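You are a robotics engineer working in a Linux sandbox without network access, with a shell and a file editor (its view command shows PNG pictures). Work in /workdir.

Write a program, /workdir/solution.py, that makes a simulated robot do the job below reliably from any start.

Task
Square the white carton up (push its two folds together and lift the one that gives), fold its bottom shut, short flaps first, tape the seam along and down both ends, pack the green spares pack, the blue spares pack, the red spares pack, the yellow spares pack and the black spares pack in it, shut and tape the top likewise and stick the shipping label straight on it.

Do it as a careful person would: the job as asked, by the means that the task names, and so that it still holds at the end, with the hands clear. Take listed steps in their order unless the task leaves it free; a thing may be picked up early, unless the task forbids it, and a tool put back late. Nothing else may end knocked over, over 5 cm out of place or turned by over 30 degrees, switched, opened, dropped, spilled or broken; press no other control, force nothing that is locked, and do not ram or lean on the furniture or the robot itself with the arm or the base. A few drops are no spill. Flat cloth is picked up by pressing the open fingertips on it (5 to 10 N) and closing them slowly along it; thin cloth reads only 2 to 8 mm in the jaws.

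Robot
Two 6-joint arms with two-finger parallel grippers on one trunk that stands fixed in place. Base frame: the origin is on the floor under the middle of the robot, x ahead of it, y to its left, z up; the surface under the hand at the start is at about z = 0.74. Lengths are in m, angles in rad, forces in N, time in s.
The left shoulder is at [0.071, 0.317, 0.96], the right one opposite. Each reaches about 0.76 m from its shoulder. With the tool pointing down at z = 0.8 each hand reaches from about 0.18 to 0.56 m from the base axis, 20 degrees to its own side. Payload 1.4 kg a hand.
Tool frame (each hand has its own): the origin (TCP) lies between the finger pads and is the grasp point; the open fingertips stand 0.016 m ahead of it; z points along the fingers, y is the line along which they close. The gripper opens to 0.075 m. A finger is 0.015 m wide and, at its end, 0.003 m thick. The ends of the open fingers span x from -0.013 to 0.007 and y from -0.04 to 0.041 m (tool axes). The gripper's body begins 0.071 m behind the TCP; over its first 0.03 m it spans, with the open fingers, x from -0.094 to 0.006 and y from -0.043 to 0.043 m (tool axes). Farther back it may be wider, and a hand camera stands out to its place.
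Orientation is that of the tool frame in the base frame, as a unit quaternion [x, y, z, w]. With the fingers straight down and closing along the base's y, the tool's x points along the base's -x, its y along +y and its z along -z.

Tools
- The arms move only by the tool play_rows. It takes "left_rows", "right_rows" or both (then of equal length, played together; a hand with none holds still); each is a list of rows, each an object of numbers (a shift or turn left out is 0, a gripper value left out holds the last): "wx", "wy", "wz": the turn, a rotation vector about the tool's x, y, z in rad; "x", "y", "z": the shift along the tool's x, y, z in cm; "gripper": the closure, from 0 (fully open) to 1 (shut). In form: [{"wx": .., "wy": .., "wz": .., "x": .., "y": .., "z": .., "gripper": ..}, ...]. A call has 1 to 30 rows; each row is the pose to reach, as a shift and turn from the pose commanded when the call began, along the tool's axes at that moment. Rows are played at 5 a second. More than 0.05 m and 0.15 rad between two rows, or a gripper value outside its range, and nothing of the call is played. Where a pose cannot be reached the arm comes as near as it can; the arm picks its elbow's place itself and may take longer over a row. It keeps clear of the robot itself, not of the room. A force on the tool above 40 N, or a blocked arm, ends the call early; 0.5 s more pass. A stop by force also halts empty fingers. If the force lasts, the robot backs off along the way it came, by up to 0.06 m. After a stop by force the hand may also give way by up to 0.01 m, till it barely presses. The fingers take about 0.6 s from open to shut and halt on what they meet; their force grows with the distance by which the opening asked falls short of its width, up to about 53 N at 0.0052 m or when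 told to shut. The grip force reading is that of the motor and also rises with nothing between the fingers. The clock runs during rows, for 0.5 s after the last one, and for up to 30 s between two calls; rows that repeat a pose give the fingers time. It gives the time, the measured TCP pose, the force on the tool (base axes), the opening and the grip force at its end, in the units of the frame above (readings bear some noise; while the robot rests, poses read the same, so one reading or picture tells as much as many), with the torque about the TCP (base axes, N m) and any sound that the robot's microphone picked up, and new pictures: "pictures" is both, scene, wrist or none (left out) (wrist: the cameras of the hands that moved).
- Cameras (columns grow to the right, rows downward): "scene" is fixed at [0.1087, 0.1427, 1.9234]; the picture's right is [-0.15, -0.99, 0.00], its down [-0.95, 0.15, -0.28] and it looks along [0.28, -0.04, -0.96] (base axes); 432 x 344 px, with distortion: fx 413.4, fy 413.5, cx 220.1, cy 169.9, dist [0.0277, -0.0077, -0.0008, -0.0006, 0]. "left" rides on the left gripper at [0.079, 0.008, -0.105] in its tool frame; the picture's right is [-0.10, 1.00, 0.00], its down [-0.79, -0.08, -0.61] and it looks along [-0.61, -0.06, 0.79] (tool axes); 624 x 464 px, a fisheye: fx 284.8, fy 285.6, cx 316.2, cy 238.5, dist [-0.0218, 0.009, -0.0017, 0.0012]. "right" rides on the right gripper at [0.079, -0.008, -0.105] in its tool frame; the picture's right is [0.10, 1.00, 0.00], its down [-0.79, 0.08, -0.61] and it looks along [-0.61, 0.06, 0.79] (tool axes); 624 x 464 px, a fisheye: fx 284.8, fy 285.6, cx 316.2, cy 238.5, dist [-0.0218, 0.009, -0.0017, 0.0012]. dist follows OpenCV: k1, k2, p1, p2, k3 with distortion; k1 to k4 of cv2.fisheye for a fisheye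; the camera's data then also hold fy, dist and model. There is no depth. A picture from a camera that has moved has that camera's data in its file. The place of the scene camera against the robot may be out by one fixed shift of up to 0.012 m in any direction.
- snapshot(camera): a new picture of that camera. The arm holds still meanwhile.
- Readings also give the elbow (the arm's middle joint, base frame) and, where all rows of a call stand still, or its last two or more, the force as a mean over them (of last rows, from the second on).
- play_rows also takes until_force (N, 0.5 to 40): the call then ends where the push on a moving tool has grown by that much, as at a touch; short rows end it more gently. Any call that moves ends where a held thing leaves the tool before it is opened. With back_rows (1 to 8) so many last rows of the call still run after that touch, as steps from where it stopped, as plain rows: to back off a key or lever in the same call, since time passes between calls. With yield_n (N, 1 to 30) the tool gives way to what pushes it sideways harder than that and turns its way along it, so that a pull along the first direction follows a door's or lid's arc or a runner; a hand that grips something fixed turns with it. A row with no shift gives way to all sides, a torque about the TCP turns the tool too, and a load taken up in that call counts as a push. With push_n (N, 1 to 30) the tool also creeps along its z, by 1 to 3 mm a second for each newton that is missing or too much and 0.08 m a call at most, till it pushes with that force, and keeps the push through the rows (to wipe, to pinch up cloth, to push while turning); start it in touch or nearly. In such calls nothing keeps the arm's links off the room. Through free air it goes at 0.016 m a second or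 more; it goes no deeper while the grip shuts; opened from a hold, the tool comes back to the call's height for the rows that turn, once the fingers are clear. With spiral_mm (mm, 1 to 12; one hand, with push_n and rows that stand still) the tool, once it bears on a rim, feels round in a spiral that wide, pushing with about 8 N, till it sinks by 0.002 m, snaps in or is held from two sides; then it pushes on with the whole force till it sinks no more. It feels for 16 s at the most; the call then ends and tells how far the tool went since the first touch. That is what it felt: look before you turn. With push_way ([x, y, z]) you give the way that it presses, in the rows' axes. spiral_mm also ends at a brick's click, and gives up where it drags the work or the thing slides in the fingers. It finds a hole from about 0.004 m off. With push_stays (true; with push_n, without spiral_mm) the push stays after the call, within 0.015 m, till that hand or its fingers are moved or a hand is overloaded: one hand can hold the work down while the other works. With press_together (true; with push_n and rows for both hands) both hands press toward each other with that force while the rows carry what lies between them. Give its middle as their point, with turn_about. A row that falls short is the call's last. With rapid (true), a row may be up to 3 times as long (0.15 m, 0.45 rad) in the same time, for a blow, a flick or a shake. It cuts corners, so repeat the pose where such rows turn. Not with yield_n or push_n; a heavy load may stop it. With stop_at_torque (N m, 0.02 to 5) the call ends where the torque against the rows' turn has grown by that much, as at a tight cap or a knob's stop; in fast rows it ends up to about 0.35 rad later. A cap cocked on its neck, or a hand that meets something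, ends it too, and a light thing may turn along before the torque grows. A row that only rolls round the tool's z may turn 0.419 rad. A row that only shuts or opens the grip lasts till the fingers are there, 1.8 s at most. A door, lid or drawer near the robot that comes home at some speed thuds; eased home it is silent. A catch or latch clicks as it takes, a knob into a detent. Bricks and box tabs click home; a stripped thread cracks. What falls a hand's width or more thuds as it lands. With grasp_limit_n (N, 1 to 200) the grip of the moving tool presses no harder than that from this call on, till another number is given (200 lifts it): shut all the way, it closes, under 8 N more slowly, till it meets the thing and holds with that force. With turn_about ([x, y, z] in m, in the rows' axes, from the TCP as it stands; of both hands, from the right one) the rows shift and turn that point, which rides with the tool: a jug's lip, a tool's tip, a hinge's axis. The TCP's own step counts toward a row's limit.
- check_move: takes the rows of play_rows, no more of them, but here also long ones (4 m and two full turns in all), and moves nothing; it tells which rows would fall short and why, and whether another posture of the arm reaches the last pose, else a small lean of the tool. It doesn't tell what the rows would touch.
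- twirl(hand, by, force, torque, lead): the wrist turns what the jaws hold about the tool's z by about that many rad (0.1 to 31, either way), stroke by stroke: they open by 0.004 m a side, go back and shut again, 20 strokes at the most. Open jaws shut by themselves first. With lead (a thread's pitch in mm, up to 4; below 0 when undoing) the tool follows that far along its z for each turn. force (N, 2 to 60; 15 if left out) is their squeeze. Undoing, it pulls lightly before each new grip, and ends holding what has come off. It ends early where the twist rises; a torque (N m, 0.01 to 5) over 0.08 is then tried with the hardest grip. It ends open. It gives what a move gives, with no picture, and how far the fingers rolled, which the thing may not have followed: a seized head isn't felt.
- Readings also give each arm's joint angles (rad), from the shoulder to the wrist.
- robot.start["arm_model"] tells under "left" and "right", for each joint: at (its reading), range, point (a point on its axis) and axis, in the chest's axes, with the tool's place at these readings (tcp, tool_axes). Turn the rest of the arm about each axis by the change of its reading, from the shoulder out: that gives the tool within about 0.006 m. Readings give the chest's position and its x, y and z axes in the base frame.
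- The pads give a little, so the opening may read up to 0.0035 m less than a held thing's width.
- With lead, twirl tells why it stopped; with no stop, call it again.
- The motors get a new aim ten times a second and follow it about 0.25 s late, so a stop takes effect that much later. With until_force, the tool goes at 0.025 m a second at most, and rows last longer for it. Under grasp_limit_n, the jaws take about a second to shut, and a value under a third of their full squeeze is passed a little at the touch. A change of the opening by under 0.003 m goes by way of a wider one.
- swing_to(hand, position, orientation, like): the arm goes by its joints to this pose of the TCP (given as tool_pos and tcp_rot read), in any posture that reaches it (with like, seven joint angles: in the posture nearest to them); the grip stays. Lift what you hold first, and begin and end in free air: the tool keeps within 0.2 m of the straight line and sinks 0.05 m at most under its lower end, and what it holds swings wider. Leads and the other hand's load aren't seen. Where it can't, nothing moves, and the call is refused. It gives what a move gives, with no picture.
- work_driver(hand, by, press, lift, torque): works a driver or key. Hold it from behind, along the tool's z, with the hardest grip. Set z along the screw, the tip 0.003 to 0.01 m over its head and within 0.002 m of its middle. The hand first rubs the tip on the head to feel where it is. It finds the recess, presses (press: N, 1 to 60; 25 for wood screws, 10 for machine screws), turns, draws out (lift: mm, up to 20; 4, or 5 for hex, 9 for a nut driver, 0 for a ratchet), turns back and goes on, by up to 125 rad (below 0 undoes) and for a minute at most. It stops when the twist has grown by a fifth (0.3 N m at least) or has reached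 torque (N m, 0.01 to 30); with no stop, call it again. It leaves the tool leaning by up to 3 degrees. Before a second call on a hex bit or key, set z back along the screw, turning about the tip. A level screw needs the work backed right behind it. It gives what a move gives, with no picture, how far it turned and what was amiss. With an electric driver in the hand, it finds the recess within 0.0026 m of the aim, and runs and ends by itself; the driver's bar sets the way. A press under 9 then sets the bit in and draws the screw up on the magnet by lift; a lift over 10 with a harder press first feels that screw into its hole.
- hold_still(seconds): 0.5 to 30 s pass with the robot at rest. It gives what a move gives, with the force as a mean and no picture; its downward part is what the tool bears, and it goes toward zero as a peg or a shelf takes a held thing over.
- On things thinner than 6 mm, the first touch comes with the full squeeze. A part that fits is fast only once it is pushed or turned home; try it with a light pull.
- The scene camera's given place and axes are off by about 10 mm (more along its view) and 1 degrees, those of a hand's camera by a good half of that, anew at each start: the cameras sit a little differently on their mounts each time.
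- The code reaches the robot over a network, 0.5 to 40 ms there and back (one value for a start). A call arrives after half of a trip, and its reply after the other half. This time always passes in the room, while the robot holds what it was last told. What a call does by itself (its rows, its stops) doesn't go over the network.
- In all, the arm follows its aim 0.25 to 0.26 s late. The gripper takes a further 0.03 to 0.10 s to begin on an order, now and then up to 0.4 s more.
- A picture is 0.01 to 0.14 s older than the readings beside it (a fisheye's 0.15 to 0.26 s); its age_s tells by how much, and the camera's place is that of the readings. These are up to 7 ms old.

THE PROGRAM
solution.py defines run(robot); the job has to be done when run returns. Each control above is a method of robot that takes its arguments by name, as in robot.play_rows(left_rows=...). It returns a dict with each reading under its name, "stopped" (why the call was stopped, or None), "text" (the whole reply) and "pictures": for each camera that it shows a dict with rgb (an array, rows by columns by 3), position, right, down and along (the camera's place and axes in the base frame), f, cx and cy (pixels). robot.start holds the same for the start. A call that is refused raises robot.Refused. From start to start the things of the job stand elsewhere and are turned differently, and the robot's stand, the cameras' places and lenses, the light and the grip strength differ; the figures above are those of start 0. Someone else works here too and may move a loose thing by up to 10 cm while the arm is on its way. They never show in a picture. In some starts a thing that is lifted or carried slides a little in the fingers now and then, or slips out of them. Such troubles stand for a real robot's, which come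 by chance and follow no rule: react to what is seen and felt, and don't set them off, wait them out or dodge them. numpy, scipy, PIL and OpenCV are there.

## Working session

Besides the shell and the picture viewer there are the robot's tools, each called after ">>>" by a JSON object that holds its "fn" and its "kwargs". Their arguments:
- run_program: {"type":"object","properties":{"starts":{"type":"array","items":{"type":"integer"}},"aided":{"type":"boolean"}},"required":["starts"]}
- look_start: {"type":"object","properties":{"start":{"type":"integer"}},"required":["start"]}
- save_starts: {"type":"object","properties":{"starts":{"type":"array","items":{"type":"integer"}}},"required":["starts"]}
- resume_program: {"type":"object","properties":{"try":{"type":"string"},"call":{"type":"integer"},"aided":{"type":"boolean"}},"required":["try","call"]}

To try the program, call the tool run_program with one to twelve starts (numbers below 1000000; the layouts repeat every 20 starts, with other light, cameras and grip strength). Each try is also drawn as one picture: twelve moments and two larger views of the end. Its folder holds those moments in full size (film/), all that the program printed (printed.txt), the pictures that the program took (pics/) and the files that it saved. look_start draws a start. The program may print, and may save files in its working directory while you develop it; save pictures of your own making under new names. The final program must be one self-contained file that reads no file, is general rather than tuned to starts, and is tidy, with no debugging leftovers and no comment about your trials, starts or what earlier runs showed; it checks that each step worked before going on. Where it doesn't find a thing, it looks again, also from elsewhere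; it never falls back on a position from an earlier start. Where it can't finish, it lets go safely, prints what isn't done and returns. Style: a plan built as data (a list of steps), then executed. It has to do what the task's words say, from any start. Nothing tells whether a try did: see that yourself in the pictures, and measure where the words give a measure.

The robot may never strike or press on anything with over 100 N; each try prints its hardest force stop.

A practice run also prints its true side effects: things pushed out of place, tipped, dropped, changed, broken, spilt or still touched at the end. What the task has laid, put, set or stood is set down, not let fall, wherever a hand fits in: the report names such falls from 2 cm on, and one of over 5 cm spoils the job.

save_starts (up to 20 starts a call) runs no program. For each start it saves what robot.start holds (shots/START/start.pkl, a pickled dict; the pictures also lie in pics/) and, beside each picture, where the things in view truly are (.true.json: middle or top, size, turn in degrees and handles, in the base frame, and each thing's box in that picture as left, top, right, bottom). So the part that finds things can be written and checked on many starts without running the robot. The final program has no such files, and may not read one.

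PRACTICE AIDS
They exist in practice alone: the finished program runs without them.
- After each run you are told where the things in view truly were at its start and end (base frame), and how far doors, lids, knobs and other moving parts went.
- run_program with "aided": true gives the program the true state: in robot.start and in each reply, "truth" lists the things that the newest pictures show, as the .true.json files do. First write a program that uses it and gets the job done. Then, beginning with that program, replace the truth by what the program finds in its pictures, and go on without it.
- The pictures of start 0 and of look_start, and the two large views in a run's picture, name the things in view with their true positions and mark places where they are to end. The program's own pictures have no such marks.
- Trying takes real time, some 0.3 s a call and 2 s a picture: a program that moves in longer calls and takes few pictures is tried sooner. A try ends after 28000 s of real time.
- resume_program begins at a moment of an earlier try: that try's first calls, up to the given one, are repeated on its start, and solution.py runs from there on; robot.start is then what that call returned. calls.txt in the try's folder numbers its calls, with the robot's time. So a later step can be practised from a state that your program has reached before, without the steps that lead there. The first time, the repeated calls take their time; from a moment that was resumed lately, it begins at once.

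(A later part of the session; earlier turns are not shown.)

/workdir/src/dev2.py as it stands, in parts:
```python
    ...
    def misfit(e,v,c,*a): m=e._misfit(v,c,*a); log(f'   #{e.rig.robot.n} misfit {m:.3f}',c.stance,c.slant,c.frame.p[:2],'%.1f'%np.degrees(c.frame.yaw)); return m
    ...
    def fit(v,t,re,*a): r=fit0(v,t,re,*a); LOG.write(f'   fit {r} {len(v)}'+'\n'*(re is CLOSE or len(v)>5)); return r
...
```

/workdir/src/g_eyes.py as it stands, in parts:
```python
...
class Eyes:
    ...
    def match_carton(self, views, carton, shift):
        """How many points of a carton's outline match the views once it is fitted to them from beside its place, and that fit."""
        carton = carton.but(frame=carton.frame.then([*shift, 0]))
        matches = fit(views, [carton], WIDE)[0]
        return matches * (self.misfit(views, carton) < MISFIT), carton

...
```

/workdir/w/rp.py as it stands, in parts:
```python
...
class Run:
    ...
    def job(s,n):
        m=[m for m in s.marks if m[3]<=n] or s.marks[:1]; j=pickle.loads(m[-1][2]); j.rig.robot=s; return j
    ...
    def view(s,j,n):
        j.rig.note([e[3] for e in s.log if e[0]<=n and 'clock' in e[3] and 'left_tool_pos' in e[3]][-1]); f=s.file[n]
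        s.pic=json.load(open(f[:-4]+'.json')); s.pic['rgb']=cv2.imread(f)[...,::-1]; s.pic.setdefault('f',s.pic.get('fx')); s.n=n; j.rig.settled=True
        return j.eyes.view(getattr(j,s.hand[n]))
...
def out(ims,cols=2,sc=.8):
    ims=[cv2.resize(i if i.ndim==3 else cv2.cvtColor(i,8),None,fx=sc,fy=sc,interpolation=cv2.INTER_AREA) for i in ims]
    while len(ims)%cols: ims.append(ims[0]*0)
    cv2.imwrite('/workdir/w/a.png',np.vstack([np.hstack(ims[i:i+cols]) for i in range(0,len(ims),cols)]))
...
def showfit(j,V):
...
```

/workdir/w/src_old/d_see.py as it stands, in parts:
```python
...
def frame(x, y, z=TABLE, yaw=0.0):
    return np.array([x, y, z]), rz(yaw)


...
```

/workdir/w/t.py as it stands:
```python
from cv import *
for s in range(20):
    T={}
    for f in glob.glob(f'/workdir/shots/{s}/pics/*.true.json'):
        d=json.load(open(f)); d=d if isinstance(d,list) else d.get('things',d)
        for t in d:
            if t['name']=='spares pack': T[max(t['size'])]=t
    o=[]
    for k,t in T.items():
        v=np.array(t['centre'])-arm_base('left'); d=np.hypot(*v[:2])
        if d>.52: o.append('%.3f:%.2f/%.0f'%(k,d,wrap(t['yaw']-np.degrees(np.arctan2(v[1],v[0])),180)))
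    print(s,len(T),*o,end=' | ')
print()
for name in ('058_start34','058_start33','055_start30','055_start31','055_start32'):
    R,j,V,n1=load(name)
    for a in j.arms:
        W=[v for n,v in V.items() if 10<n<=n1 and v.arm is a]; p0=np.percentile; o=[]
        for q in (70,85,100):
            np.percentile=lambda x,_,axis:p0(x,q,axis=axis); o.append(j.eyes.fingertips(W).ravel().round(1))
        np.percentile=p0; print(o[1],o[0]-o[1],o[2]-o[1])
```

```bash
cd /workdir; cat src/l_carton.py src/m_label.py src/n_run.py src/dev.py
```

```text
from k_table import *

CLAMP, SPRUNG, TAPED = 8, SPRING * 90, 0.85


def find_tube(job):
    """Find the carton at whatever slant its end walls have; gives that slant."""
    frame = job.carton.frame
    job.eyes.find_carton(others=[Carton(frame)] + [Carton(frame, "tube", slant) for slant in range(10, 106, 5)])
    return job.carton.slant


def back_up(job, style, right_goal):
    """Set the left fingertips beside their fold, just over the table as they feel it; gives that height."""
    left, frame, slant = job.left, job.carton.frame, job.carton.slant
    job.eyes.confirm_carton(*job.arms)
    job.move({left: [backing(frame, slant, 0.008, 0, style, push=-UP * force) for force in (0, 6)], job.right: right_goal}, speed=0.05, rest=1)
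    level = left.where(left.goal.point)[2] - TABLE + 0.0025
    if level > 0.009:
        raise Trouble("the left fingertips have not got down beside the fold")
    job.move({left: backing(frame, slant, 0.008, level, style)})
    return level


def squeeze(job, pose, frame, level, styles, way):
    """Push the two folds toward each other, through a list of slants and forces."""
    pushes = [(slant, unit([0, 0.12, 0.004] - lifted_fold(slant)) * force) for slant, force in way]
    job.move({job.left: [backing(frame, slant, 0, level + 0.007 * ramp(slant, 40, 65), styles[0], push=-Y * push[1]) for slant, push in pushes],
              job.right: [pose(frame, slant, 0, 0, styles[1], push=push) for slant, push in pushes]}, speed=0.04)


def pry_open(job):
    """Push the folds of the flat carton together till the right one gives, and lift it."""
    left, right = job.arms
    first = find_tube(job)
    if first >= 15:
        return
    frame = job.carton.frame
    styles = [job.layout.style(knack, Carton(frame)) for knack in (BACK, PRY)]
    job.go({left: backing(frame, first, 0.008, 0.05, styles[0], grip=1), right: prying(frame, 2, 0.015, 0.05, styles[1], grip=1)})
    level = back_up(job, styles[0], prying(frame, 2, 0.015, 0, styles[1]))
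    for way in ([(2, 2), (2, 6)], [(5, 14), (5, 25)], [(8, 24), (15, 18), (25, 12), (40, 8), (60, 6)]):
        squeeze(job, prying, frame, level, styles, way)
    gave = job.reached(0.022, right)
    if gave:
        squeeze(job, prying, frame, level, styles, [(75, 5)])
        job.rig.wait(CREASE_TIME / 2)
    squeeze(job, prying, frame, level, styles, [(55, 4), (40, 4), (25, 2), (10, 0)])
    job.move({left: backing(frame, 10, 0.015, 0.03, styles[0]), right: prying(frame, 10, 0.025, 0.01, styles[1])}, speed=0.05)
    if not gave:
        raise Trouble("the fold does not give")
    job.things["carton"] = Carton(frame, "tube", 25)


def square_up(job):
    """Open the carton and bend it past square, so that it springs back to square."""
    left, right = job.arms
    pry_open(job)
    first = find_tube(job) - 3
    frame = job.carton.frame
    styles = [job.layout.style(knack, Carton(frame)) for knack in (BACK, LIFT_FOLD)]
    job.go({left: backing(frame, first, 0.008, 0.05, styles[0], grip=1), right: bending(frame, first, 0.03, 0.03, styles[1], grip=0.4)})
    level = back_up(job, styles[0], bending(frame, first, 0, 0, styles[1]))
    job.rig.grip(0.72, right)
    squeeze(job, bending, frame, level, styles, [(slant, 5) for slant in np.linspace(first, max(first, 65), 4)])
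    frame = job.layout.stations["square"].frame
    job.things["carton"] = Carton(frame, "tube", 100)
    squeeze(job, bending, frame, level, [(0, 0)] * 2, [(80, 4), (95, 4)])
    job.move({right: bending(frame, 100, push=[0, 2, -8])}, speed=0.04)
    job.check_reached("the lifted fold is not between the right fingers", 0.009, right)
    job.move({left: backing(frame, 95, 0.04, 0.04)})
    job.rest(left)
    job.move({right: [bending(frame, slant, push=[0, 2, -8]) for slant in (115, job.overbend)]}, speed=0.06)
    job.rig.wait(CREASE_TIME + 1)
    way = [bending(frame, slant, 0.015, 0.02) for slant in np.linspace(job.overbend + 5, 65, 7)]
    job.move({right: way + [bending(frame, 65, 0.06, 0.04)]}, speed=0.04)
    lack = 90 - find_tube(job)
    job.overbend = min(job.overbend + lack, 142)
    if not -12 < lack < 7:
        raise Trouble("the carton does not stay square")


def clamp(job, slope):
    middle = job.carton.middle
    job.go({arm: clamping(arm, middle, slope, 0.03, grip=0.2) for arm in job.arms})
    job.eyes.confirm_carton(*job.arms)
    job.move({arm: [clamping(arm, middle, slope, 0, force) for force in (0, CLAMP)] for arm in job.arms}, speed=0.04)


def unclamp(job, carton, slope):
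    job.things["carton"] = carton
    job.move({arm: [clamping(arm, carton.middle, slope, 0, CLAMP), clamping(arm, carton.middle, slope, 0.03)] for arm in job.arms}, speed=0.04)


def locate(job, *others):
    """Find the carton as it should be or as one of the others; till its bottom is taped it may be out of square."""
    carton = job.carton
    if carton.stance == "on flaps" and len(carton.raised()) == 4:
        others += tuple(carton.but(slant=90 + skew, frame=carton.frame.then(R=rz(-rad(skew)))) for skew in (5, -5, 10, -10, 16, -16))
    return job.eyes.find_carton(others=others)


def tip_over(job, stance, station):
    """Lift the carton between both hands and give it a quarter turn forward."""
    start, end = job.carton, Carton(job.layout.stations[station].frame, stance)
    if job.retrying:
        locate(job, end)
        start = job.carton
    if start.stance == stance:
        return
    corners = start.middle.local(start.frame(start.solids[0]))
    clamp(job, TURN_FROM)
    way = []
    for share in np.linspace(0, 1, 7):
        height = 0.012 - (corners @ ry(share * np.pi / 2)[2]).min()
        way.append((start.frame.toward(end.frame, share).then(UP * height), TURN_FROM + share * (TURN_TO - TURN_FROM)))
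    job.move({arm: [clamping(arm, middle, slope, 0, CLAMP) for middle, slope in way] for arm in job.arms}, speed=0.1, spin=0.45)
    unclamp(job, end, TURN_TO)
    locate(job, start.but(frame=end.frame))
    if job.carton.stance != stance:
        raise Trouble("the carton has not turned over")


def stands_at(job, station, within):
    ends = [Y * HALF_LENGTH, -Y * HALF_LENGTH]
    return np.linalg.norm(job.carton.frame(ends) - job.layout.stations[station].frame(ends), axis=1).max() < within


def slide(job, station):
    """Slide the carton to another place between both hands."""
    if job.retrying:
        locate(job)
    clamp(job, SLIDING)
    unclamp(job, job.carton.but(frame=job.layout.stations[station].frame), SLIDING)
    locate(job)
    if not stands_at(job, station, 0.02):
        raise Trouble("the carton has not got to its place")


def shift(job, station):
    """Carry the open carton by its short flaps to another place, which also sets it square."""
    if job.retrying:
        locate(job)
    start = job.carton
    end = start.but(frame=job.layout.stations[station].frame, slant=90)
    job.go({arm: hoisting(arm, start, 0.055, grip=0.35) for arm in job.arms})
    job.eyes.confirm_carton(*job.arms)
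    job.move({arm: hoisting(arm, start) for arm in job.arms}, speed=0.08)
    job.rig.grip(1, *job.arms)
    if min(arm.width for arm in job.arms) < 0.001:
        raise Trouble("a short flap is not between the fingers")
    job.things["carton"] = end
    job.move({arm: [hoisting(arm, carton, 0.01, push=UP) for carton in (start, end)] + [hoisting(arm, end)] for arm in job.arms}, speed=0.06)
    job.rig.grip(0.6, *job.arms)
    job.move({arm: hoisting(arm, end, 0.055) for arm in job.arms}, speed=0.1)
    locate(job)
    if abs(job.carton.slant - 90) > 6 or not stands_at(job, station, 0.02):
        raise Trouble("the carton does not stand square at its place")


def fetch_back(job, station):
    """On a second try, look for the carton anew and bring it back if it has strayed."""
    if job.retrying:
        locate(job)
        if not stands_at(job, station, 0.02):
            (shift if len(job.carton.raised()) == 4 else slide)(job, station)


def fold_short_flaps(job, station, bend):
    """Bend both short flaps in past level, so that they spring back to about level."""
    fetch_back(job, station)
    top = job.carton.top
    job.go({arm: folding(arm, top, 0, 0.035, grip=1) for arm in job.arms})
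    job.eyes.confirm_carton(*job.arms)
    job.move({arm: [folding(arm, top, 0, 0.015)] + [folding(arm, top, angle, 0, 2) for angle in (*range(15, 121, 15), bend)] for arm in job.arms}, speed=0.04)
    job.carton.flaps.update(left=SPRING * bend, right=SPRING * bend)
    gave = job.reached(0.015, *job.arms)
    job.rig.wait(CREASE_TIME if gave else 0.5)
    job.move({arm: [folding(arm, top, angle) for angle in range(115, 39, -15)] + [folding(arm, top, 35, 0.035)] for arm in job.arms}, speed=0.04)
    if not gave:
        raise Trouble("the short flaps do not give")
    locate(job)


def fold_long_flap(job, flap):
    """Bend a long flap in with the left hand and crease it with the right, which first holds the short flaps down."""
    left, right = job.arms
    carton, top = job.carton, job.carton.top
    style, rests_at = job.layout.style(PINCH[flap]), carton.flaps[flap]
    pinch = lambda *where, **more: pinching(left, top, flap, style, *where, **more)
    if flap == "far":
        job.go({right: sinking(top, 0.07, grip=0.35), left: pinch(rests_at, 0.07, grip=0.3)})
        job.eyes.confirm_carton(*job.arms)
        job.move({right: sinking(top, 0.018)}, speed=0.08)
        job.rig.grip(0, right)
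        job.move({right: sinking(top, 0, 4)}, speed=0.04)
    else:
        job.go({left: pinch(rests_at, 0.07, grip=0.3)})
    job.move({left: pinch(rests_at)}, speed=0.08)
    job.rig.grip(1, left)
    if left.width < 0.001:
        carton.flaps[flap] = 25 - min(rests_at, 25)
        raise Trouble(f"the {flap} flap is not in the left hand")
    job.move({left: [pinch(angle) for angle in np.linspace(rests_at, 58, 4)[1:]]}, speed=0.05)
    carton.flaps[flap] = 25
    if flap == "far":
        job.move({right: sinking(top, 0.07)}, speed=0.08)
        job.move({right: creasing(right, top, flap, 80, 0.05, grip=1), left: pinch(58, push=-2 * UP)}, by_joints=True, speed=0.1)
    elif right.goal.push.any():
        job.move({right: creasing(right, top, "far", 90, 0.065)}, speed=0.08)
    else:
        job.go({right: creasing(right, top, "far", 90, 0.065, grip=1)})
    job.move({right: creasing(right, top, flap, 80, 0.045), left: pinch(81, push=-2 * UP)}, speed=0.08)
    job.move({right: [creasing(right, top, flap, 80, 0.005), creasing(right, top, flap, 80, 0, 6)]}, speed=0.06)
    job.move({left: pinch(80, 0, 0.003, grip=0.85)}, rest=2)
    job.move({left: pinch(80, 0.05, 0.003)}, speed=0.08)
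    job.move({right: creasing(right, top, flap, 90, 0, 12)}, speed=0.05)
    job.check_down(f"the {flap} flap does not lie flat", 0.01, right)
    carton.flaps[flap] = SPRUNG


def hold_seam(job):
    """Press both creased long flaps shut with the left hand."""
    left, right = job.arms
    top = job.carton.top
    job.go({left: straddling(left, top, 0.065, grip=0)})
    job.move({left: [straddling(left, top, up, force) for up, force in ((0.035, 0), (0.02, 7), (0, 12))]}, speed=0.04)
    job.move({left: straddling(left, top, 0, 22), right: right.goal.but(UP * 0.04, push=np.zeros(3))}, speed=0.05)
    job.check_down("the long flaps do not stay shut", 0.005, left)
    job.carton.flaps = dict.fromkeys(FLAP_WAYS, 90)


def fold_long_flaps(job, station):
    """Fold and crease the long flaps, and leave the left hand holding them shut."""
    fetch_back(job, station)
    for flap in PINCH:
        if job.carton.flaps[flap] < SPRUNG:
            fold_long_flap(job, flap)
    hold_seam(job)


def stand_by(job, style, gun_goals):
    """Take the left hand out of the tape gun's way."""
    swept = np.vstack([job.planner.posed(job.right, goal) for goal in gun_goals])
    waiting = lambda *spot: [dabbing(job.left, np.array(spot), style, grip=1)]
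    spot = job.planner.choose(job.left, "wait", product((0.4, 0.33, 0.26), (0.35, 0.45, 0.55), (1.0, 0.94)), waiting, partner=swept)
    job.go({job.left: waiting(*spot)[0]})


def tape_seam(job, station):
    """Run the tape gun up the right end, along the seam and down the left end, while the left hand holds the carton."""
    left, right = job.arms
    if job.retrying:
        job.carton.flaps.update(far=SPRUNG, near=SPRUNG)
        if job.eyes.taped(locate(job)) > TAPED:
            job.carton.flaps.update(far=90, near=90)
            return
        fetch_back(job, station)
        ready_gun(job)
        hold_seam(job)
    job.eyes.find_carton([right])
    carton, top = job.carton, job.carton.top
    if min(map(right.margin, taping(carton, TAPE_START + TAPE_UP + TAPE_DOWN + TAPE_CUT))) < -0.04:
        raise Trouble("the carton has crept out of the tape gun's reach")
    spot, style = job.layout.style(ANCHOR)
    job.take(right, "gun", TAPING_GRASPS[carton.stance])
    job.go({right: taping(carton, TAPE_START)[0]}, speed=0.16, rest=2)
    job.move({right: taping(carton, TAPE_STICK)}, speed=0.04, rest=3)
    job.move({right: taping(carton, TAPE_UP)}, speed=0.03)
    job.move({left: [straddling(left, top, 0.03), straddling(left, top, 0.04, out=0.14)]}, speed=0.08)
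    stand_by(job, style, taping(carton, [(0.08, 0.014, lean, 0, 0) for lean in range(30, -61, -15)]))
    job.move({right: taping(carton, TAPE_ON)}, speed=0.05)
    job.go({left: dabbing(left, top(spot), style, 0.03)})
    job.move({left: [dabbing(left, top(spot), style), dabbing(left, top(spot), style, 0, 15)]}, speed=0.04)
    job.move({right: taping(carton, TAPE_DOWN + TAPE_EASE)}, speed=0.02)
    job.move({left: dabbing(left, top(spot), style, 0.03)}, speed=0.04)
    stand_by(job, style, taping(carton, TAPE_EASE + TAPE_CUT))
    job.move({right: taping(carton, TAPE_CUT)}, speed=0.05)
    job.put(right)
    if job.eyes.taped(locate(job)) <= TAPED:
        raise Trouble("the tape does not cover the seam and both ends")
from l_carton import *


def check_label_held(job):
    if job.right.width < 0.0001:
        raise Trouble("the label is not in the right hand")


def lay_label(job):
    """Peel the label off its feeder and lay it lengthwise on the near half of the top, its free end first."""
    left, right = job.arms
    job.rest(left)
    knack, gun = label_knack(job.things["feeder"]), job.things["gun"]
    rooms = [job.layout.try_knack(knack, job.carton, {**job.things, "gun": gun.moved(frame)})[0] for frame in (gun.frame, job.gun_home)]
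    if rooms[0] < min(rooms[1], knack.enough) - 0.002:
        return_gun(job)
    job.eyes.find(right, "feeder")
    tilt, *hold = job.layout.style(knack)
    offered = offered_label(job.things["feeder"])
    before, *pinch = label_pinching(offered, tilt, *hold)
    job.go({right: before})
    job.move({right: pinch}, speed=0.03, rest=3)
    job.move({right: label_holding(offered, LABEL_PEEL, tilt, *hold)}, speed=0.03)
    check_label_held(job)
    right.burden = np.c_[Frame(right.goal.p, right.goal.R).local(right.goal.spot + DANGLING_LABEL @ offered.R.T), np.full(len(DANGLING_LABEL), 0.02)]
    job.go({right: label_holding(label_place(job.carton.top), LABEL_LAY, LABEL_TILT, *hold)[0]}, speed=0.15)
    job.eyes.find_carton([left])
    check_label_held(job)
    place = label_place(job.carton.top)
    job.move({right: label_holding(place, LABEL_LAY, LABEL_TILT, *hold)}, speed=0.04)
    right.burden = NOTHING
    pin = lambda *style: [dabbing(left, place(X * 0.025), style, up, grip=1) for up in (0.04, 0)]
    over, on = pin(*job.planner.choose(left, "pin the label", DAB_STYLES, pin, touch=["carton"], width=0))
    job.go({left: over})
    job.move({left: [on, on.but(push=-6 * UP)]}, speed=0.05)
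    job.move({right: label_holding(place, [(0, 0.005)], LABEL_TILT, *hold, 0.011)}, rest=2)
    job.move({right: label_holding(place, [(-0.04, 0.007)], LABEL_TILT, *hold, 0.011)}, speed=0.02)
    job.move({right: right.goal.but(UP * 0.05)})
    job.move({left: [on, over]}, speed=0.05)
    job.eyes.label_slant(locate(job))


def press_label(job):
    """Press the label down all over."""
    left = job.left
    if job.retrying:
        locate(job)
    top, dab = job.carton.top, ((0.02, 0), (0, 0), (0, 10), (0, 10), (0, 0), (0.02, 0))
    job.go({left: label_pressing(left, top, 0.045, 0.04)})
    job.move({left: [label_pressing(left, top, along, *key) for along in np.linspace(0.045, -0.045, 6) for key in dab]}, speed=0.06)
    if abs(job.eyes.label_slant(locate(job))) > 8:
        print("Not done: the shipping label is stuck on, but not straight.")
from m_label import *

PLAN = [
    ("find the carton", calibrate),
    ("find the other things", survey),
    ("lay the tape gun ready", ready_gun),
    ("move the packs out of the way", make_room),
    ("square the carton up", square_up),
    ("turn the carton bottom up", tip_over, "on flaps", "turn"),
    ("move the carton to where its bottom is shut", shift, "bottom"),
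    ("fold the short bottom flaps", fold_short_flaps, "bottom", 132),
    ("fold the long bottom flaps", fold_long_flaps, "bottom"),
    ("tape the bottom", tape_seam, "bottom"),
    ("lay the carton on its side", tip_over, "on side", "pack"),
    ("stand the carton on its bottom", tip_over, "upright", "pack"),
    *[(f"pack the {colour} spares pack", stow, colour) for colour in PACKS],
    ("move the carton to where its top is shut", shift, "top"),
    ("fold the short top flaps", fold_short_flaps, "top", 124),
    ("fold the long top flaps", fold_long_flaps, "top"),
    ("tape the top", tape_seam, "top"),
    ("move the carton to where it is labelled", slide, "label"),
    ("lay the shipping label on the carton", lay_label),
    ("press the shipping label down", press_label),
    ("put the tape gun back", return_gun),
    ("take the hands clear", Job.let_go),
]
ATTEMPTS = 4


def attempt(job, action, *arguments):
    """Tells whether an action went through."""
    try:
        action(job, *arguments)
    except (Trouble, job.rig.robot.Refused) as trouble:
        print(f"Trouble: {trouble}.")
        return False
    return True


def run(robot):
    job = Job(robot)
    for number, (what, *step) in enumerate(PLAN):
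        for tries in range(ATTEMPTS):
            job.retrying = tries > 0
            if attempt(job, *step):
                break
            attempt(job, Job.let_go)
        else:
            print("Not done: " + "; ".join(what for what, *_ in PLAN[number:]) + ".")
            return
    print("The carton is packed, taped and labelled.")
from b_rig import *
import sys,time,pickle,glob,os,traceback,copy
np.set_printoptions(precision=3,suppress=True,linewidth=200)
class Spy:
    """wraps robot: logs and keeps truth"""
    def __init__(s,robot):
        s.r=robot; s.start=robot.start; s.Refused=robot.Refused; s.T={}; s.n=0; s.log=[]; s.upd(robot.start); s.t0=time.time()
    def upd(s,r):
        for t in r.get('truth',[]):
            n=t['name'].replace('white carton ','')
            if n=='spares pack': n={0.09:'green',0.085:'blue',0.075:'red',0.062:'yellow',0.06:'black'}.get(max(t['size']),n)
            t['n']=s.n; s.T[n]=t
    def __getattr__(s,name):
        if name.startswith('__'): raise AttributeError(name)
        def f(**kw):
            r=getattr(s.r,name)(**kw); s.n+=1; s.upd(r)
            s.log.append((s.n,name,kw,{k:v for k,v in r.items() if k not in('pictures',)}))
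            for k in r:
                if 'out of reach' in k: s.__dict__.get('say',print)(f'  #{s.n}',k,r[k])
            return r
        return f
    def ang(s,only=''):
        o=''
        for n,t in sorted(s.T.items()):
            if 'now' in t and t['n']==s.n and (only in n or 'wall' in n): o+=' '+''.join(w[0] for w in n.split())+f"={t['now']:.0f}"
        return o
    def show(s,*names):
        for n in names:
            t=s.T.get(n)
            if t: print('   ',n,{k:v for k,v in t.items() if k in('centre','top','yaw','tilt','pivot','axis','now')},'' if t['n']==s.n else 'STALE')
def st(g,tag='',arms=None):
    for a in arms or g.arms:
        G=a.goal; print(f'#{g.robot.n} t={g.last["clock"]} {tag} {a.hand[0]}',a.where(G.point),'err',((a.where(G.point)-G.spot)*1000).round(1),np.degrees(rotvec(a.pose()[1]@G.R.T)).round(1),'F',g.last[a.hand+'_contact_force'],'w',a.width,'m %.2f'%a.margin(G))
def tip(spot,R,**k): return Goal(spot,R,TIP,**k)
def session(fn):
    """decorator: builds spy and rig, restores the arms on resume, saves logs"""
    def run(robot):
        S=Spy(robot); marks=[]
        key=lambda r:np.r_[r['clock']*.002,r['left_tool_pos'],r['right_tool_pos'],r['left_gripper_width'],r['right_gripper_width']]
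        if robot.start.get('clock',0)>0:
            best=(9,None)
            for f in sorted(glob.glob('/workdir/runs/*/arms.pkl'))[-60:]:
                for k,*a in pickle.load(open(f,'rb')):
                    d=np.abs(k-key(robot.start)).max()
                    if d<=best[0]: best=(d,a)
            if best[0]>.003: print('NO AIM',best[0])
            g=Rig.__new__(Rig); g.robot=S; g.arms,S.n,T=best[1]; S.T={**T,**S.T}; g.left,g.right=g.arms; g.note(robot.start)
        else:
            g=Rig(S); g.last=robot.start
            for k,e in pickle.load(open('/workdir/w/errors.pkl','rb')):
                if np.abs(k-robot.start['pictures']['scene']['position']).max()<1e-4:
                    for a in g.arms: a.errors=e[a.hand]; a.goal=Goal(*a.pose())
        def w(*a,_f=g.play,**k):
            try: _f(*a,**k)
            finally: marks.append((key(g.last),copy.deepcopy(g.arms),S.n,dict(S.T)))
        g.play=w; g.snap=lambda *c:[S.snapshot(camera=x) for x in c]
        try: fn(S,g)
        except Exception: print([f'{f.name}:{f.lineno}' for f in traceback.extract_tb(sys.exc_info()[2])],repr(sys.exc_info()[1])[:200])
        finally:
            pickle.dump(marks,open('arms.pkl','wb')); pickle.dump(S.log,open('log.pkl','wb')); print('real',round(time.time()-S.t0))
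    return run
```

>>> {"fn": "resume_program", "kwargs": {"try": "084_start35", "call": 172, "aided": true}}

```text
start 35: the program ran to its end; ended at 381 s after 34 calls; force stops 0; side effects: ship carton back bottom is still touched; ship carton front bottom is still touched; picture: runs/087_start35/film.png
truly, at the start (base frame, m): spares pack middle [0.693, 0.422, 0.76], turned 67.0 degrees; white carton inside top [0.367, 0.297, 0.828], turned -91.0 degrees; spares pack middle [0.31, 0.481, 0.756], turned -108.0 degrees; spares pack middle [0.536, 0.522, 0.753], turned 97.0 degrees; spares pack middle [0.351, 0.591, 0.755], turned -114.0 degrees; spares pack middle [0.44, 0.543, 0.752], turned 7.0 degrees; shipping label middle [0.694, -0.191, 0.815], turned -110.0 degrees; white carton left bottom flap middle [0.322, 0.333, 0.749], turned to 0.0 degrees (shut 90.0, open 0.0); white carton back bottom flap middle [0.315, 0.128, 0.752], turned to 0.0 degrees (shut 90.0, open 0.0); white carton front bottom flap middle [0.318, 0.298, 0.742], turned to 0.0 degrees (shut 90.0, open 0.0); white carton left wall middle [0.412, 0.331, 0.749], turned to 2.0 degrees (shut 90.0, open 0.0); white carton back wall middle [0.408, 0.126, 0.752], turned to 178.0 degrees (shut 90.0, open 0.0); white carton left top flap middle [0.502, 0.33, 0.749], turned to 0.0 degrees (shut 90.0, open 0.0); white carton front top flap middle [0.505, 0.294, 0.742], turned to 0.0 degrees (shut 90.0, open 0.0); white carton back top flap middle [0.502, 0.125, 0.752], turned to 0.0 degrees (shut 90.0, open 0.0); red tape gun middle [0.463, -0.156, 0.769], turned 2.0 degrees
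truly, at the end (base frame, m): white carton middle [0.393, -0.05, 0.876], turned -83.0 degrees; spares pack middle [0.693, 0.422, 0.76], turned 67.0 degrees; white carton inside top [0.479, -0.039, 0.921], turned -83.0 degrees; spares pack middle [0.31, 0.481, 0.756], turned -108.0 degrees; spares pack middle [0.536, 0.522, 0.753], turned 97.0 degrees; spares pack middle [0.351, 0.591, 0.755], turned -114.0 degrees; spares pack middle [0.44, 0.543, 0.752], turned 7.0 degrees; shipping label middle [0.694, -0.191, 0.815], turned -110.0 degrees; white carton left bottom flap middle [0.469, 0.037, 0.923], turned to 90.1 degrees (shut 90.0, open 0.0); white carton left wall middle [0.465, 0.08, 0.876], turned to 88.7 degrees (shut 90.0, open 0.0); white carton front bottom flap middle [0.436, -0.044, 0.927], turned to 90.3 degrees (shut 90.0, open 0.0); white carton back bottom flap middle [0.523, -0.037, 0.927], turned to 90.3 degrees (shut 90.0, open 0.0); white carton right wall middle [0.494, -0.162, 0.876], turned to 88.7 degrees (shut 90.0, open 0.0); white carton back wall middle [0.566, -0.032, 0.876], turned to 91.3 degrees (shut 90.0, open 0.0); white carton right bottom flap middle [0.49, -0.119, 0.923], turned to 90.0 degrees (shut 90.0, open 0.0); white carton left top flap middle [0.465, 0.08, 0.786], turned to 0.0 degrees (shut 90.0, open 0.0)
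truly, parts that move: white carton left bottom flap turns from 90 (shut) to 0 (open) degrees: 0 at the start, 0 to 134.5 on the way, 90.1 at the end; white carton back bottom flap turns from 90 (shut) to 0 (open) degrees: 0 at the start, -1.5 to 90.3 on the way, 90.3 at the end; white carton front bottom flap turns from 90 (shut) to 0 (open) degrees: 0 at the start, -1.5 to 90.3 on the way, 90.3 at the end; white carton left wall turns from 90 (shut) to 0 (open) degrees: 2 at the start, 2 to 134.1 on the way, 88.7 at the end; white carton back wall turns from 90 (shut) to 0 (open) degrees: 178 at the start, 45.9 to 178 on the way, 91.3 at the end; white carton left top flap turns from 90 (shut) to 0 (open) degrees: 0 at the start, 0 to 0 on the way, 0 at the end; white carton front top flap turns from 90 (shut) to 0 (open) degrees: 0 at the start, 0 to 1.3 on the way, 0.9 at the end; white carton back top flap turns from 90 (shut) to 0 (open) degrees: 0 at the start, 0 to 0.8 on the way, 0.7 at the end
202 
 ['tape_seam:264'] Trouble("the carton has crept out of the tape gun's reach")
t 381.1 real 53
```

```bash
cd /workdir; cat runs/087_start35/trace.txt | cut -c1-200; cat w/tw.py; cat w/inh.py; cat w/dry2.py
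```

```text
#173 t=326 fold_long_flap:192 R e[0 3 1] F[-3 -3 -2] w48.4 m0.26 L e[1 2 2] F[-5 -1  0] w52.4 m0.26  
   #176 misfit 0.000 on flaps 90 [ 0.472 -0.041] 9.5
#177 t=328 fold_long_flap:194 R e[-5 -4  0] F[4 3 2] w48.6 m0.48  
#178 t=330 fold_long_flap:195 R e[-5 -3 -1] F[3 3 2] w74.6 m0.48  
#179 t=331 fold_long_flap:196 R e[-5 -5 -4] F[-1  0  3] w74.6 m0.55  
#180 t=332 fold_long_flap:199 L e[-2 -1  1] F[-6  0  0] w52.4 m0.04  
#181 t=334 fold_long_flap:200 L e[-1 -1  2] F[2 2 4] w2.6 m0.04  
#182 t=336 fold_long_flap:204 L e[-1 -1  3] F[0 1 4] w2.6 m0.26  
#183 t=337 fold_long_flap:207 R e[3 1 1] F[-5 -3 -2] w74.6 m0.26  
#184 t=340 fold_long_flap:208 R e[-2 -1  0] F[-5 -2 -2] w0.0 m0.26 L e[ 0 -1  2] F[-3  2  3] w2.6 m0.26  
#185 t=342 fold_long_flap:213 R e[-1  1 -1] F[6 2 2] w0.0 m0.28 L e[-1 -1  2] F[1 1 6] w2.6 m0.28  
#186 t=343 fold_long_flap:214 R e[-6 -1 -4] F[0 0 6] w0.0 m0.50  
#187 t=344 fold_long_flap:215 L e[0 0 1] F[-1  2 -2] w11.7 m0.32  
#188 t=346 fold_long_flap:216 L e[ 0  0 -4] F[ 3 -1 -2] w11.7 m0.30  
#189 t=347 fold_long_flap:217 R e[-6 -1 -4] F[ 1  0 16] w0.0 m0.54  
#190 t=350 fold_long_flap:198 L e[ 1 -1 -2] F[ 2 -1 -2] w52.6 m0.15  
#191 t=352 fold_long_flap:199 L e[0 1 0] F[-3  2  0] w52.6 m0.38  
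#192 t=353 fold_long_flap:200 L e[ 2  1 -1] F[-1  1  1] w2.6 m0.38  
#193 t=355 fold_long_flap:204 L e[ 0 -1  6] F[ 0 -1  4] w2.6 m0.28  
#194 t=357 fold_long_flap:210 R e[ 2 -2  1] F[-5 -2 -1] w0.0 m0.27  
#195 t=358 fold_long_flap:213 R e[-3 -2 -2] F[4 1 2] w0.0 m0.44 L e[-1  0  3] F[0 0 6] w2.4 m0.26  
#196 t=360 fold_long_flap:214 R e[-8 -4 -5] F[-2  0  9] w0.0 m0.60  
#197 t=361 fold_long_flap:215 L e[0 0 1] F[ 3 -2 -1] w11.4 m0.26  
#198 t=362 fold_long_flap:216 L e[ 0  0 -2] F[ 2  0 -2] w11.7 m0.14  
#199 t=363 fold_long_flap:217 R e[-3 -4 -4] F[-1 -1 20] w0.0 m0.64  
#200 t=369 hold_seam:226 L e[-2  4  0] F[-1  2  1] w74.6 m0.34  
#201 t=372 hold_seam:227 L e[-2  2  0] F[ 1  1 21] w74.6 m0.33  
#202 t=373 hold_seam:228 L e[-5  4 -7] F[-2  1 26] w74.6 m0.33 R e[ 3 -2 -1] F[ 1  2 -1] w0.0 m0.48  
== 8 fold the long bottom flaps  box(-7 -2 +2.5) lab(-3 +2 +0.6)gre(-3 +1 -0.4)blu(-1 +3 +0.6)red(-1 +2 -1.3)yel(-1 +3 +0.3)bla(-1 +3 -1.2) gun(+2 -2 +1.0) bbf=90 bw=91 fbf=90 lbf=90 ltf=0 lw=89 rbf=9
#204 t=380 tape_seam:261 R e[-2 -1 -1] F[-1  0  2] w0.0 m0.24  
   fit [35.] 1   #206 misfit 0.000 on flaps 90 [0.471 0.005] 4.2
"""trace with truth of walls: tw.py run from to [names]"""
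import sys,pickle,glob,re
d=sorted(glob.glob(f'/workdir/runs/{sys.argv[1]}*'))[-1]
L=pickle.load(open(d+'/log.pkl','rb')); tr={}
for l in open(d+'/trace.txt'):
    m=re.match(r'#(\d+) t=(.*)',l)
    if m: tr[int(m[1])]=re.sub(r'\[ +','[',re.sub(' +',' ',m[2]))[:150]
only=sys.argv[4] if len(sys.argv)>4 else ''
last={}
for n,nm,kw,r in L:
    if int(sys.argv[2])<=n<=int(sys.argv[3]):
        T={t['name'].replace('white carton ',''):t for t in r.get('truth',[])}
        now={''.join(w[0] for w in k.split()):'%.0f'%abs(t['now']) for k,t in sorted(T.items()) if 'now' in t and only in k}
        if 'inside' in T: now['in']='%s %.0f'%(T['inside']['top'],T['inside']['yaw']+90)
        if 'shipping label' in T and only=='lab': t=T['shipping label']; now['lab']='%s %.0f t%.0f'%(t['centre'],t['yaw'],t.get('tilt',0))
        ch={k:v for k,v in now.items() if last.get(k)!=v}; last.update(now)
        if n in tr or ch: print(n,tr.get(n,nm),'|',*[f'{k}={v}' for k,v in ch.items()])
"""a thing's true place, in a hand's read axes: inh.py run hand name from to"""
import sys; sys.path[:0]=['/workdir/src']
from dev2 import *
d=sorted(glob.glob(f'/workdir/runs/{sys.argv[1]}*'))[-1]; h,k=sys.argv[2:4]; k={'gun':'red tape gun'}.get(k,k); last=None
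for n,nm,kw,r in pickle.load(open(d+'/log.pkl','rb')):
    if 'left_tool_pos' not in r or not int(sys.argv[4])<=n<=int(sys.argv[5]): continue
    class R: start=r; Refused=None
    t=Spy(R).T.get(k); H=Frame(r[h+'_tool_pos'],Rot.from_quat(r[h+'_tcp_rot']).as_matrix())
    if t:
        o=(str(t['centre']),t['yaw'],t.get('tilt'),str((H.local(t['centre'])*1000).round()),str((H.local(t['handles'][0])*1000).round()) if 'handles' in t else '',round(r[h+'_finger_force']))
        if o!=last: print(n,r['clock'],*o)
        last=o
"""dry run of the whole plan on surveyed layouts: dry2.py [-v] layouts..."""
import sys; sys.path[:0]=['/workdir/src','/workdir/w']
import os; os.environ['OMP_NUM_THREADS']=os.environ['OPENBLAS_NUM_THREADS']='1'
from dev2 import *
class Echo:
    class Refused(Exception): pass
    def __init__(s,start): s.start=start; s.r=dict(start); s.n=0
    def play_rows(s,**kw):
        for h in SIDE:
            for w in kw.get(h+'_rows',[]):
                rows=kw[h+'_rows']
                if 'gripper' in w:
                    t=[f.f_locals['thing'].width for f,_ in traceback.walk_stack(sys._getframe()) if f.f_code.co_name=='take']
                    s.r[h+'_gripper_width']=max(opening(w['gripper']),t[0] if t else .002)
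        s.r['clock']+=len(rows)/5+.5; s.n+=1; return dict(s.r,stopped=None,heard='rip, snap')
    def swing_to(s,**k): return dict(s.r,stopped=None)
    def hold_still(s,seconds): s.r["clock"]+=seconds; return dict(s.r,stopped=None)
def read(a,r):
    if not hasattr(a,'aim'): return read0(a,r)
    a.q=a.aim; a.width=r[a.hand+'_gripper_width']
read0=Arm.read; Arm.read=read
Eyes.view=lambda e,a:None; Eyes.spot=lambda *a,**k:True; Eyes.misfit=lambda *a:0; Eyes.match_carton=lambda e,v,c,s:(99+(c.slant=={2:2,25:25}.get(e.things['carton'].slant,90)),c)
for n,v in(('taped',1),('label_slant',0),('in_hand',None)): setattr(Eyes,n,lambda *a,v=v,**k:v)
play0=Rig.play
def play(g,paths,**k):
    P=J.planner
    for a,path in paths.items():
        hard=TRUNK+[b for n,t in J.things.items() if n!='carton' and not(where().split(':')[0] in('take','put','draw_near','lay_label','stow') and np.linalg.norm(t.frame.p[:2]-path[-1].p[:2])<.07+.1*('draw' in where() or 'label' in where())) for b in t.boxes()]
        for i,G in list(enumerate(path))[::-2]:
            o=g.other(a); B=P.posed(a,G); C=Carton(J.carton.frame,J.carton.stance,shut=90) if 'carton' in J.things else None
            for kind,v,lim in(('m',a.margin(G),.04),('hit',box_gaps(B[2:],hard).min(),.008),('arms',ball_gaps(B,P.posed(o,paths[o][i] if o in paths else None)).min(),.006),('box',box_gaps(np.delete(B[:44],FINGERS,0)[2:],J.carton.boxes()).min() if where().split(':')[0] not in('tip_over','squeeze','stow','shift','unclamp','fold_short_flaps') else 1,.004),('table',(np.delete(B[:44],FINGERS,0)@[0,0,1,-1]).min()-TABLE,.008)):
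                k_=(where(),a.hand[0]*(kind!='arms'),kind)
                if v<low.get(k_,lim): low[k_]=round(float(v),3)
    play0(g,paths,**k)
Rig.play=play
def setup(i):
    global J,low
    L=pickle.load(open('/workdir/w/layouts.pkl','rb'))[i]; E=Echo(pickle.load(open(f'/workdir/shots/{i}/start.pkl','rb'))); J=Job(E); low={}
    for n,p in L.items(): J.things[n]=t=Carton(None) if n=='carton' else make_pack(n) if n in PACKS else globals()['make_'+n](); t.frame=standing(*p)
    J.gun_home=J.things['gun'].frame
    return J,E
def draw(J):
    im=np.full((450,750,3),255,np.uint8); px=lambda p:np.int32(np.c_[(.8-p[:,1])*500,(.95-p[:,0])*500])
    for b,c in zip(J.layout.reserved,px(J.layout.reserved)): cv2.circle(im,c.tolist(),int(b[3]*500),(230,230,230),-1)
    cv2.polylines(im,[cv2.convexHull(px(J.things['table'].frame(block([*TABLE_SIZE,0],[*TABLE_SIZE/2,0]))))],1,(0,150,0))
    col={'green':(0,160,0),'blue':(255,0,0),'red':(0,0,255),'yellow':(0,200,200),'gun':(0,100,255)}
    for n,t in J.things.items():
        for f,w in((t.frame,2),(J.first[n],1)):
            for s in (Carton(None) if n=='carton' and w==1 else t).solids: cv2.polylines(im,[cv2.convexHull(px(f(s)))],1,col.get(n,(0,0,0)),w)
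    return im
def one(i):
    J,E=setup(i); o=f'{i}:'; t0=time.time(); J.first={n:t.frame for n,t in J.things.items()}; what='stations'; im=None
    try:
        J.rest(*J.arms); J.layout.choose_stations(); J.layout.choose_station('label',{'gun':J.things['gun']},[label_knack(J.things['feeder'])])
        for k,(what,action,*args) in list(enumerate(PLAN))[2:]:
            t=time.time(); c=E.r['clock']; action(J,*args)
            if '-v' in sys.argv or time.time()-t>15: o+=f' [{k} {time.time()-t:.0f}s sim {E.r["clock"]-c:.0f}]'
            if action is make_room: im=draw(J); G=J.things['gun']; o+=' '.join(f'{n[0]}({c.frame.p[0]*100:.0f},{c.frame.p[1]*100:.0f},{np.degrees(c.frame.yaw):.0f})' for n,c in [*J.layout.stations.items(),('G',G)])+' spare %.3f'%J.layout.spare(G)
        o+=' DONE'
    except Exception as e: o+=f'\n   FAIL {what}: {e!r} '+str([f'{f.name}:{f.lineno}' for f in traceback.extract_tb(sys.exc_info()[2])][1:5])
    cv2.imwrite(f'/tmp/lay{i:02d}.png',draw(J) if im is None else im)
    return o+f' sim {E.r["clock"]:.0f} calls {E.n} cpu {time.time()-t0:.0f}\n   '+'; '.join(f'{" ".join(k)} {v}' for k,v in low.items())
if __name__=='__main__':
    from multiprocessing import Pool
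    ids=[int(a) for a in sys.argv[1:] if a[0]!='-'] or sorted(pickle.load(open('/workdir/w/layouts.pkl','rb')))
    for r in Pool(2).imap(one,ids): print(r,flush=True)
```

```bash
cd /workdir; ls runs/087_start35/pics; cat w/rp.py; grep -n "fit\|misfit" runs/084_start35/trace.txt | tail -22 | cut -c1-160
```

```text
205_right.json
205_right.png
209_left.json
209_left.png
210_right.json
210_right.png
242_right.json
242_right.png
"""offline replay of a run's views"""
import sys; sys.path[:0]=['/workdir/src','/workdir/w']
from dev2 import *
import json
class Run:
    def __init__(s,name):
        s.d=d=sorted(glob.glob(f'/workdir/runs/{name}*'))[-1]; s.log=pickle.load(open(d+'/log.pkl','rb')); s.marks=pickle.load(open(d+'/job.pkl','rb'))
        snaps=[e for e in s.log if e[1]=='snapshot']; fs=sorted(glob.glob(d+'/pics/*.png'),key=lambda f:int(os.path.basename(f).split('_')[0]))[-len(snaps):]
        s.file={e[0]:f for e,f in zip(snaps,fs)}; s.hand={e[0]:e[2]['camera'] for e in snaps}
    def job(s,n):
        m=[m for m in s.marks if m[3]<=n] or s.marks[:1]; j=pickle.loads(m[-1][2]); j.rig.robot=s; return j
    def truth(s,n):
        class R: start={'truth':[t for e in s.log if e[0]<=n for t in e[3].get('truth',[])]}; Refused=None
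        return {**s.marks[0][4],**Spy(R).T}
    def snapshot(s,camera): return {'pictures':{camera:s.pic}}
    def view(s,j,n):
        j.rig.note([e[3] for e in s.log if e[0]<=n and 'clock' in e[3] and 'left_tool_pos' in e[3]][-1]); f=s.file[n]
        s.pic=json.load(open(f[:-4]+'.json')); s.pic['rgb']=cv2.imread(f)[...,::-1]; s.pic.setdefault('f',s.pic.get('fx')); s.n=n; j.rig.settled=True
        return j.eyes.view(getattr(j,s.hand[n]))
def wire(im,v,corners,col):
    for a,b in corners[v.silhouette(corners)]: cv2.polylines(im,[np.int32(v.pixels(np.linspace(a,b,12))*8)],0,col,1,cv2.LINE_AA,3)
def bgr(v): return np.ascontiguousarray(v.rgb[...,::-1])
def out(ims,cols=2,sc=.8):
    ims=[cv2.resize(i if i.ndim==3 else cv2.cvtColor(i,8),None,fx=sc,fy=sc,interpolation=cv2.INTER_AREA) for i in ims]
    while len(ims)%cols: ims.append(ims[0]*0)
    cv2.imwrite('/workdir/w/a.png',np.vstack([np.hstack(ims[i:i+cols]) for i in range(0,len(ims),cols)]))
def true_pack(T,c): p=make_pack(c); p.frame=standing(*T[c]['centre'][:2],rad(T[c]['yaw'])); return p
def showfit(j,V):
    ims=[]; C=j.carton
    filled=[corners_of(box,0.012) for name,thing in j.things.items() if name!='table' for box in thing.boxes()]
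    tt=j.things["table"].frame(block([*(TABLE_SIZE - 0.08), 0], [*TABLE_SIZE / 2, 0]))
    for v in V:
        im=bgr(v); o=C.outlines[0]
        ins=v.cover(C.frame(C.solids[0]))&v.clear
        if C.raised(): ins&=~v.cover(np.vstack(C.raised()))
        bes=v.cover(tt)&v.cover(C.frame(resting((0.5,0.7,0.3))))&~v.cover(*filled)&v.clear
        im[(ins&(v.maps['table']>200))>0]=(0,255,0); im[(bes&(v.maps['wall']>200))>0]=(255,0,255)
        wire(im,v,C.frame(o[0]),(0,0,255)); e,r=v.edges(C.frame,o,6)
        for u in v.pixels(v.p+r@v.R.T): cv2.circle(im,np.int32(u+.5).tolist(),1,(255,255,0),-1)
        ims.append(im)
    return ims
156:   #139 misfit 0.001 tube 90 [0.44  0.038] -3.0
161:   fit [94.] 2   #146 misfit 0.001 on flaps 90 [ 0.425 -0.004] -0.1
162:   fit [78.] 2   #146 misfit 0.088 tube 90 [ 0.369 -0.001] -0.6
163:   fit [74.] 2   #146 misfit 0.006 on flaps 95 [ 0.424 -0.008] 0.9
164:   fit [86.] 2   #146 misfit 0.005 on flaps 85 [0.424 0.001] -1.1
165:   fit [84.] 2   #146 misfit 0.027 on flaps 100 [ 0.423 -0.017] 2.3
166:   fit [82.] 2   #146 misfit 0.025 on flaps 80 [0.423 0.01 ] -2.2
167:   fit [76.] 2   #146 misfit 0.044 on flaps 106 [ 0.425 -0.019] 6.3
168:   fit [66.] 2   #146 misfit 0.053 on flaps 74 [0.422 0.02 ] -3.3
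171:   #150 misfit 0.000 on flaps 90 [ 0.425 -0.004] -0.1
178:   fit [109.] 2   #159 misfit 0.000 on flaps 90 [ 0.467 -0.041] 8.8
179:   fit [72.] 2   #159 misfit 0.002 on flaps 95 [ 0.466 -0.043] 9.5
180:   fit [79.] 2   #159 misfit 0.008 on flaps 85 [ 0.468 -0.04 ] 7.5
181:   fit [51.] 2   #159 misfit 0.006 on flaps 100 [ 0.465 -0.045] 10.9
182:   fit [85.] 2   #159 misfit 0.019 on flaps 80 [ 0.486 -0.037] 18.2
183:   fit [66.] 2   #159 misfit 0.020 on flaps 106 [ 0.465 -0.053] 9.7
184:   fit [86.] 2   #159 misfit 0.030 on flaps 74 [ 0.498 -0.031] 24.4
187:   #164 misfit 0.000 on flaps 90 [ 0.467 -0.041] 8.8
191:   fit [100.] 2   #172 misfit 0.000 on flaps 90 [ 0.472 -0.041] 9.5
194:   #176 misfit 0.001 on flaps 90 [ 0.472 -0.041] 9.5
221:   fit [39.] 1   #204 misfit 0.001 on flaps 90 [ 0.47  -0.034] 6.4
224:   fit [43.] 1
```

```bash
cd /workdir; cat > /tmp/a.py <<'E'
from rp import *
R=Run('087'); j=R.job(206); v=R.view(j,206)
a=showfit(j,[v])
c0=j.carton
for reaches in (WIDE,(28,18,10,6,4),(18,10,6,4),CLOSE):
    c=c0.but(); m=fit([v],[c],reaches); print(reaches,m,c.frame.p,np.degrees(c.frame.yaw),j.eyes.misfit([v],c))
m,c=j.eyes.match_carton([v],c0,(0,0)); j.things['carton']=c
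out(a+showfit(j,[v]),sc=1)
E
cd w; python /tmp/a.py 2>&1 || PYTHONPATH=. python /tmp/a.py
```

```text
Traceback (most recent call last):
  File "/tmp/a.py", line 1, in <module>
    from rp import *
ModuleNotFoundError: No module named 'rp'Traceback (most recent call last):
  File "/tmp/a.py", line 1, in <module>
    from rp import *
  File "/workdir/w/rp.py", line 3, in <module>
    from dev2 import *
  File "/workdir/src/dev2.py", line 2, in <module>
    from n_run import *
  File "/workdir/src/n_run.py", line 1, in <module>
    from m_label import *
  File "/workdir/src/m_label.py", line 1, in <module>
    from l_carton import *
  File "/workdir/src/l_carton.py", line 1, in <module>
    from k_table import *
  File "/workdir/src/k_table.py", line 1, in <module>
    from j_job import *
  File "/workdir/src/j_job.py", line 1, in <module>
    from g_eyes import *
  File "/workdir/src/g_eyes.py", line 1, in <module>
    from d_see import *
  File "/workdir/src/d_see.py", line 1, in <module>
    from c_cam import *
  File "/workdir/src/c_cam.py", line 1, in <module>
    from a_base import *
  File "/workdir/src/a_base.py", line 7, in <module>
    import cv2
ModuleNotFoundError: No module named 'cv2'
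```

View /workdir/w/a.png

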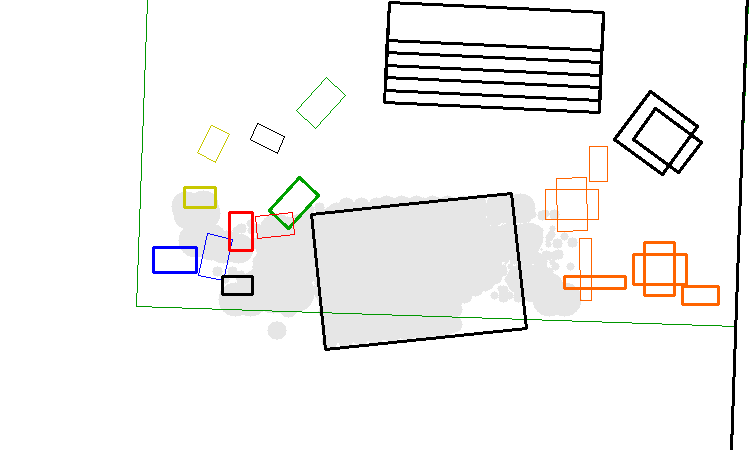

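```bash
cd /workdir; cp /tmp/a.py w/t.py; python w/t.py
```

```text
(40, 28, 18, 10, 6, 4) [35.] [0.471 0.005 0.74 ] 4.247559844745849 0.00014813498059431754
(28, 18, 10, 6, 4) [35.] [ 0.474 -0.035  0.74 ] 5.807969234763467 0.00014516948537417434
(18, 10, 6, 4) [36.] [ 0.474 -0.036  0.74 ] 5.9502866818320035 0.00016904537660894975
(12, 7, 4) [36.] [ 0.474 -0.035  0.74 ] 6.007314096392732 0.00016895561294682726
```

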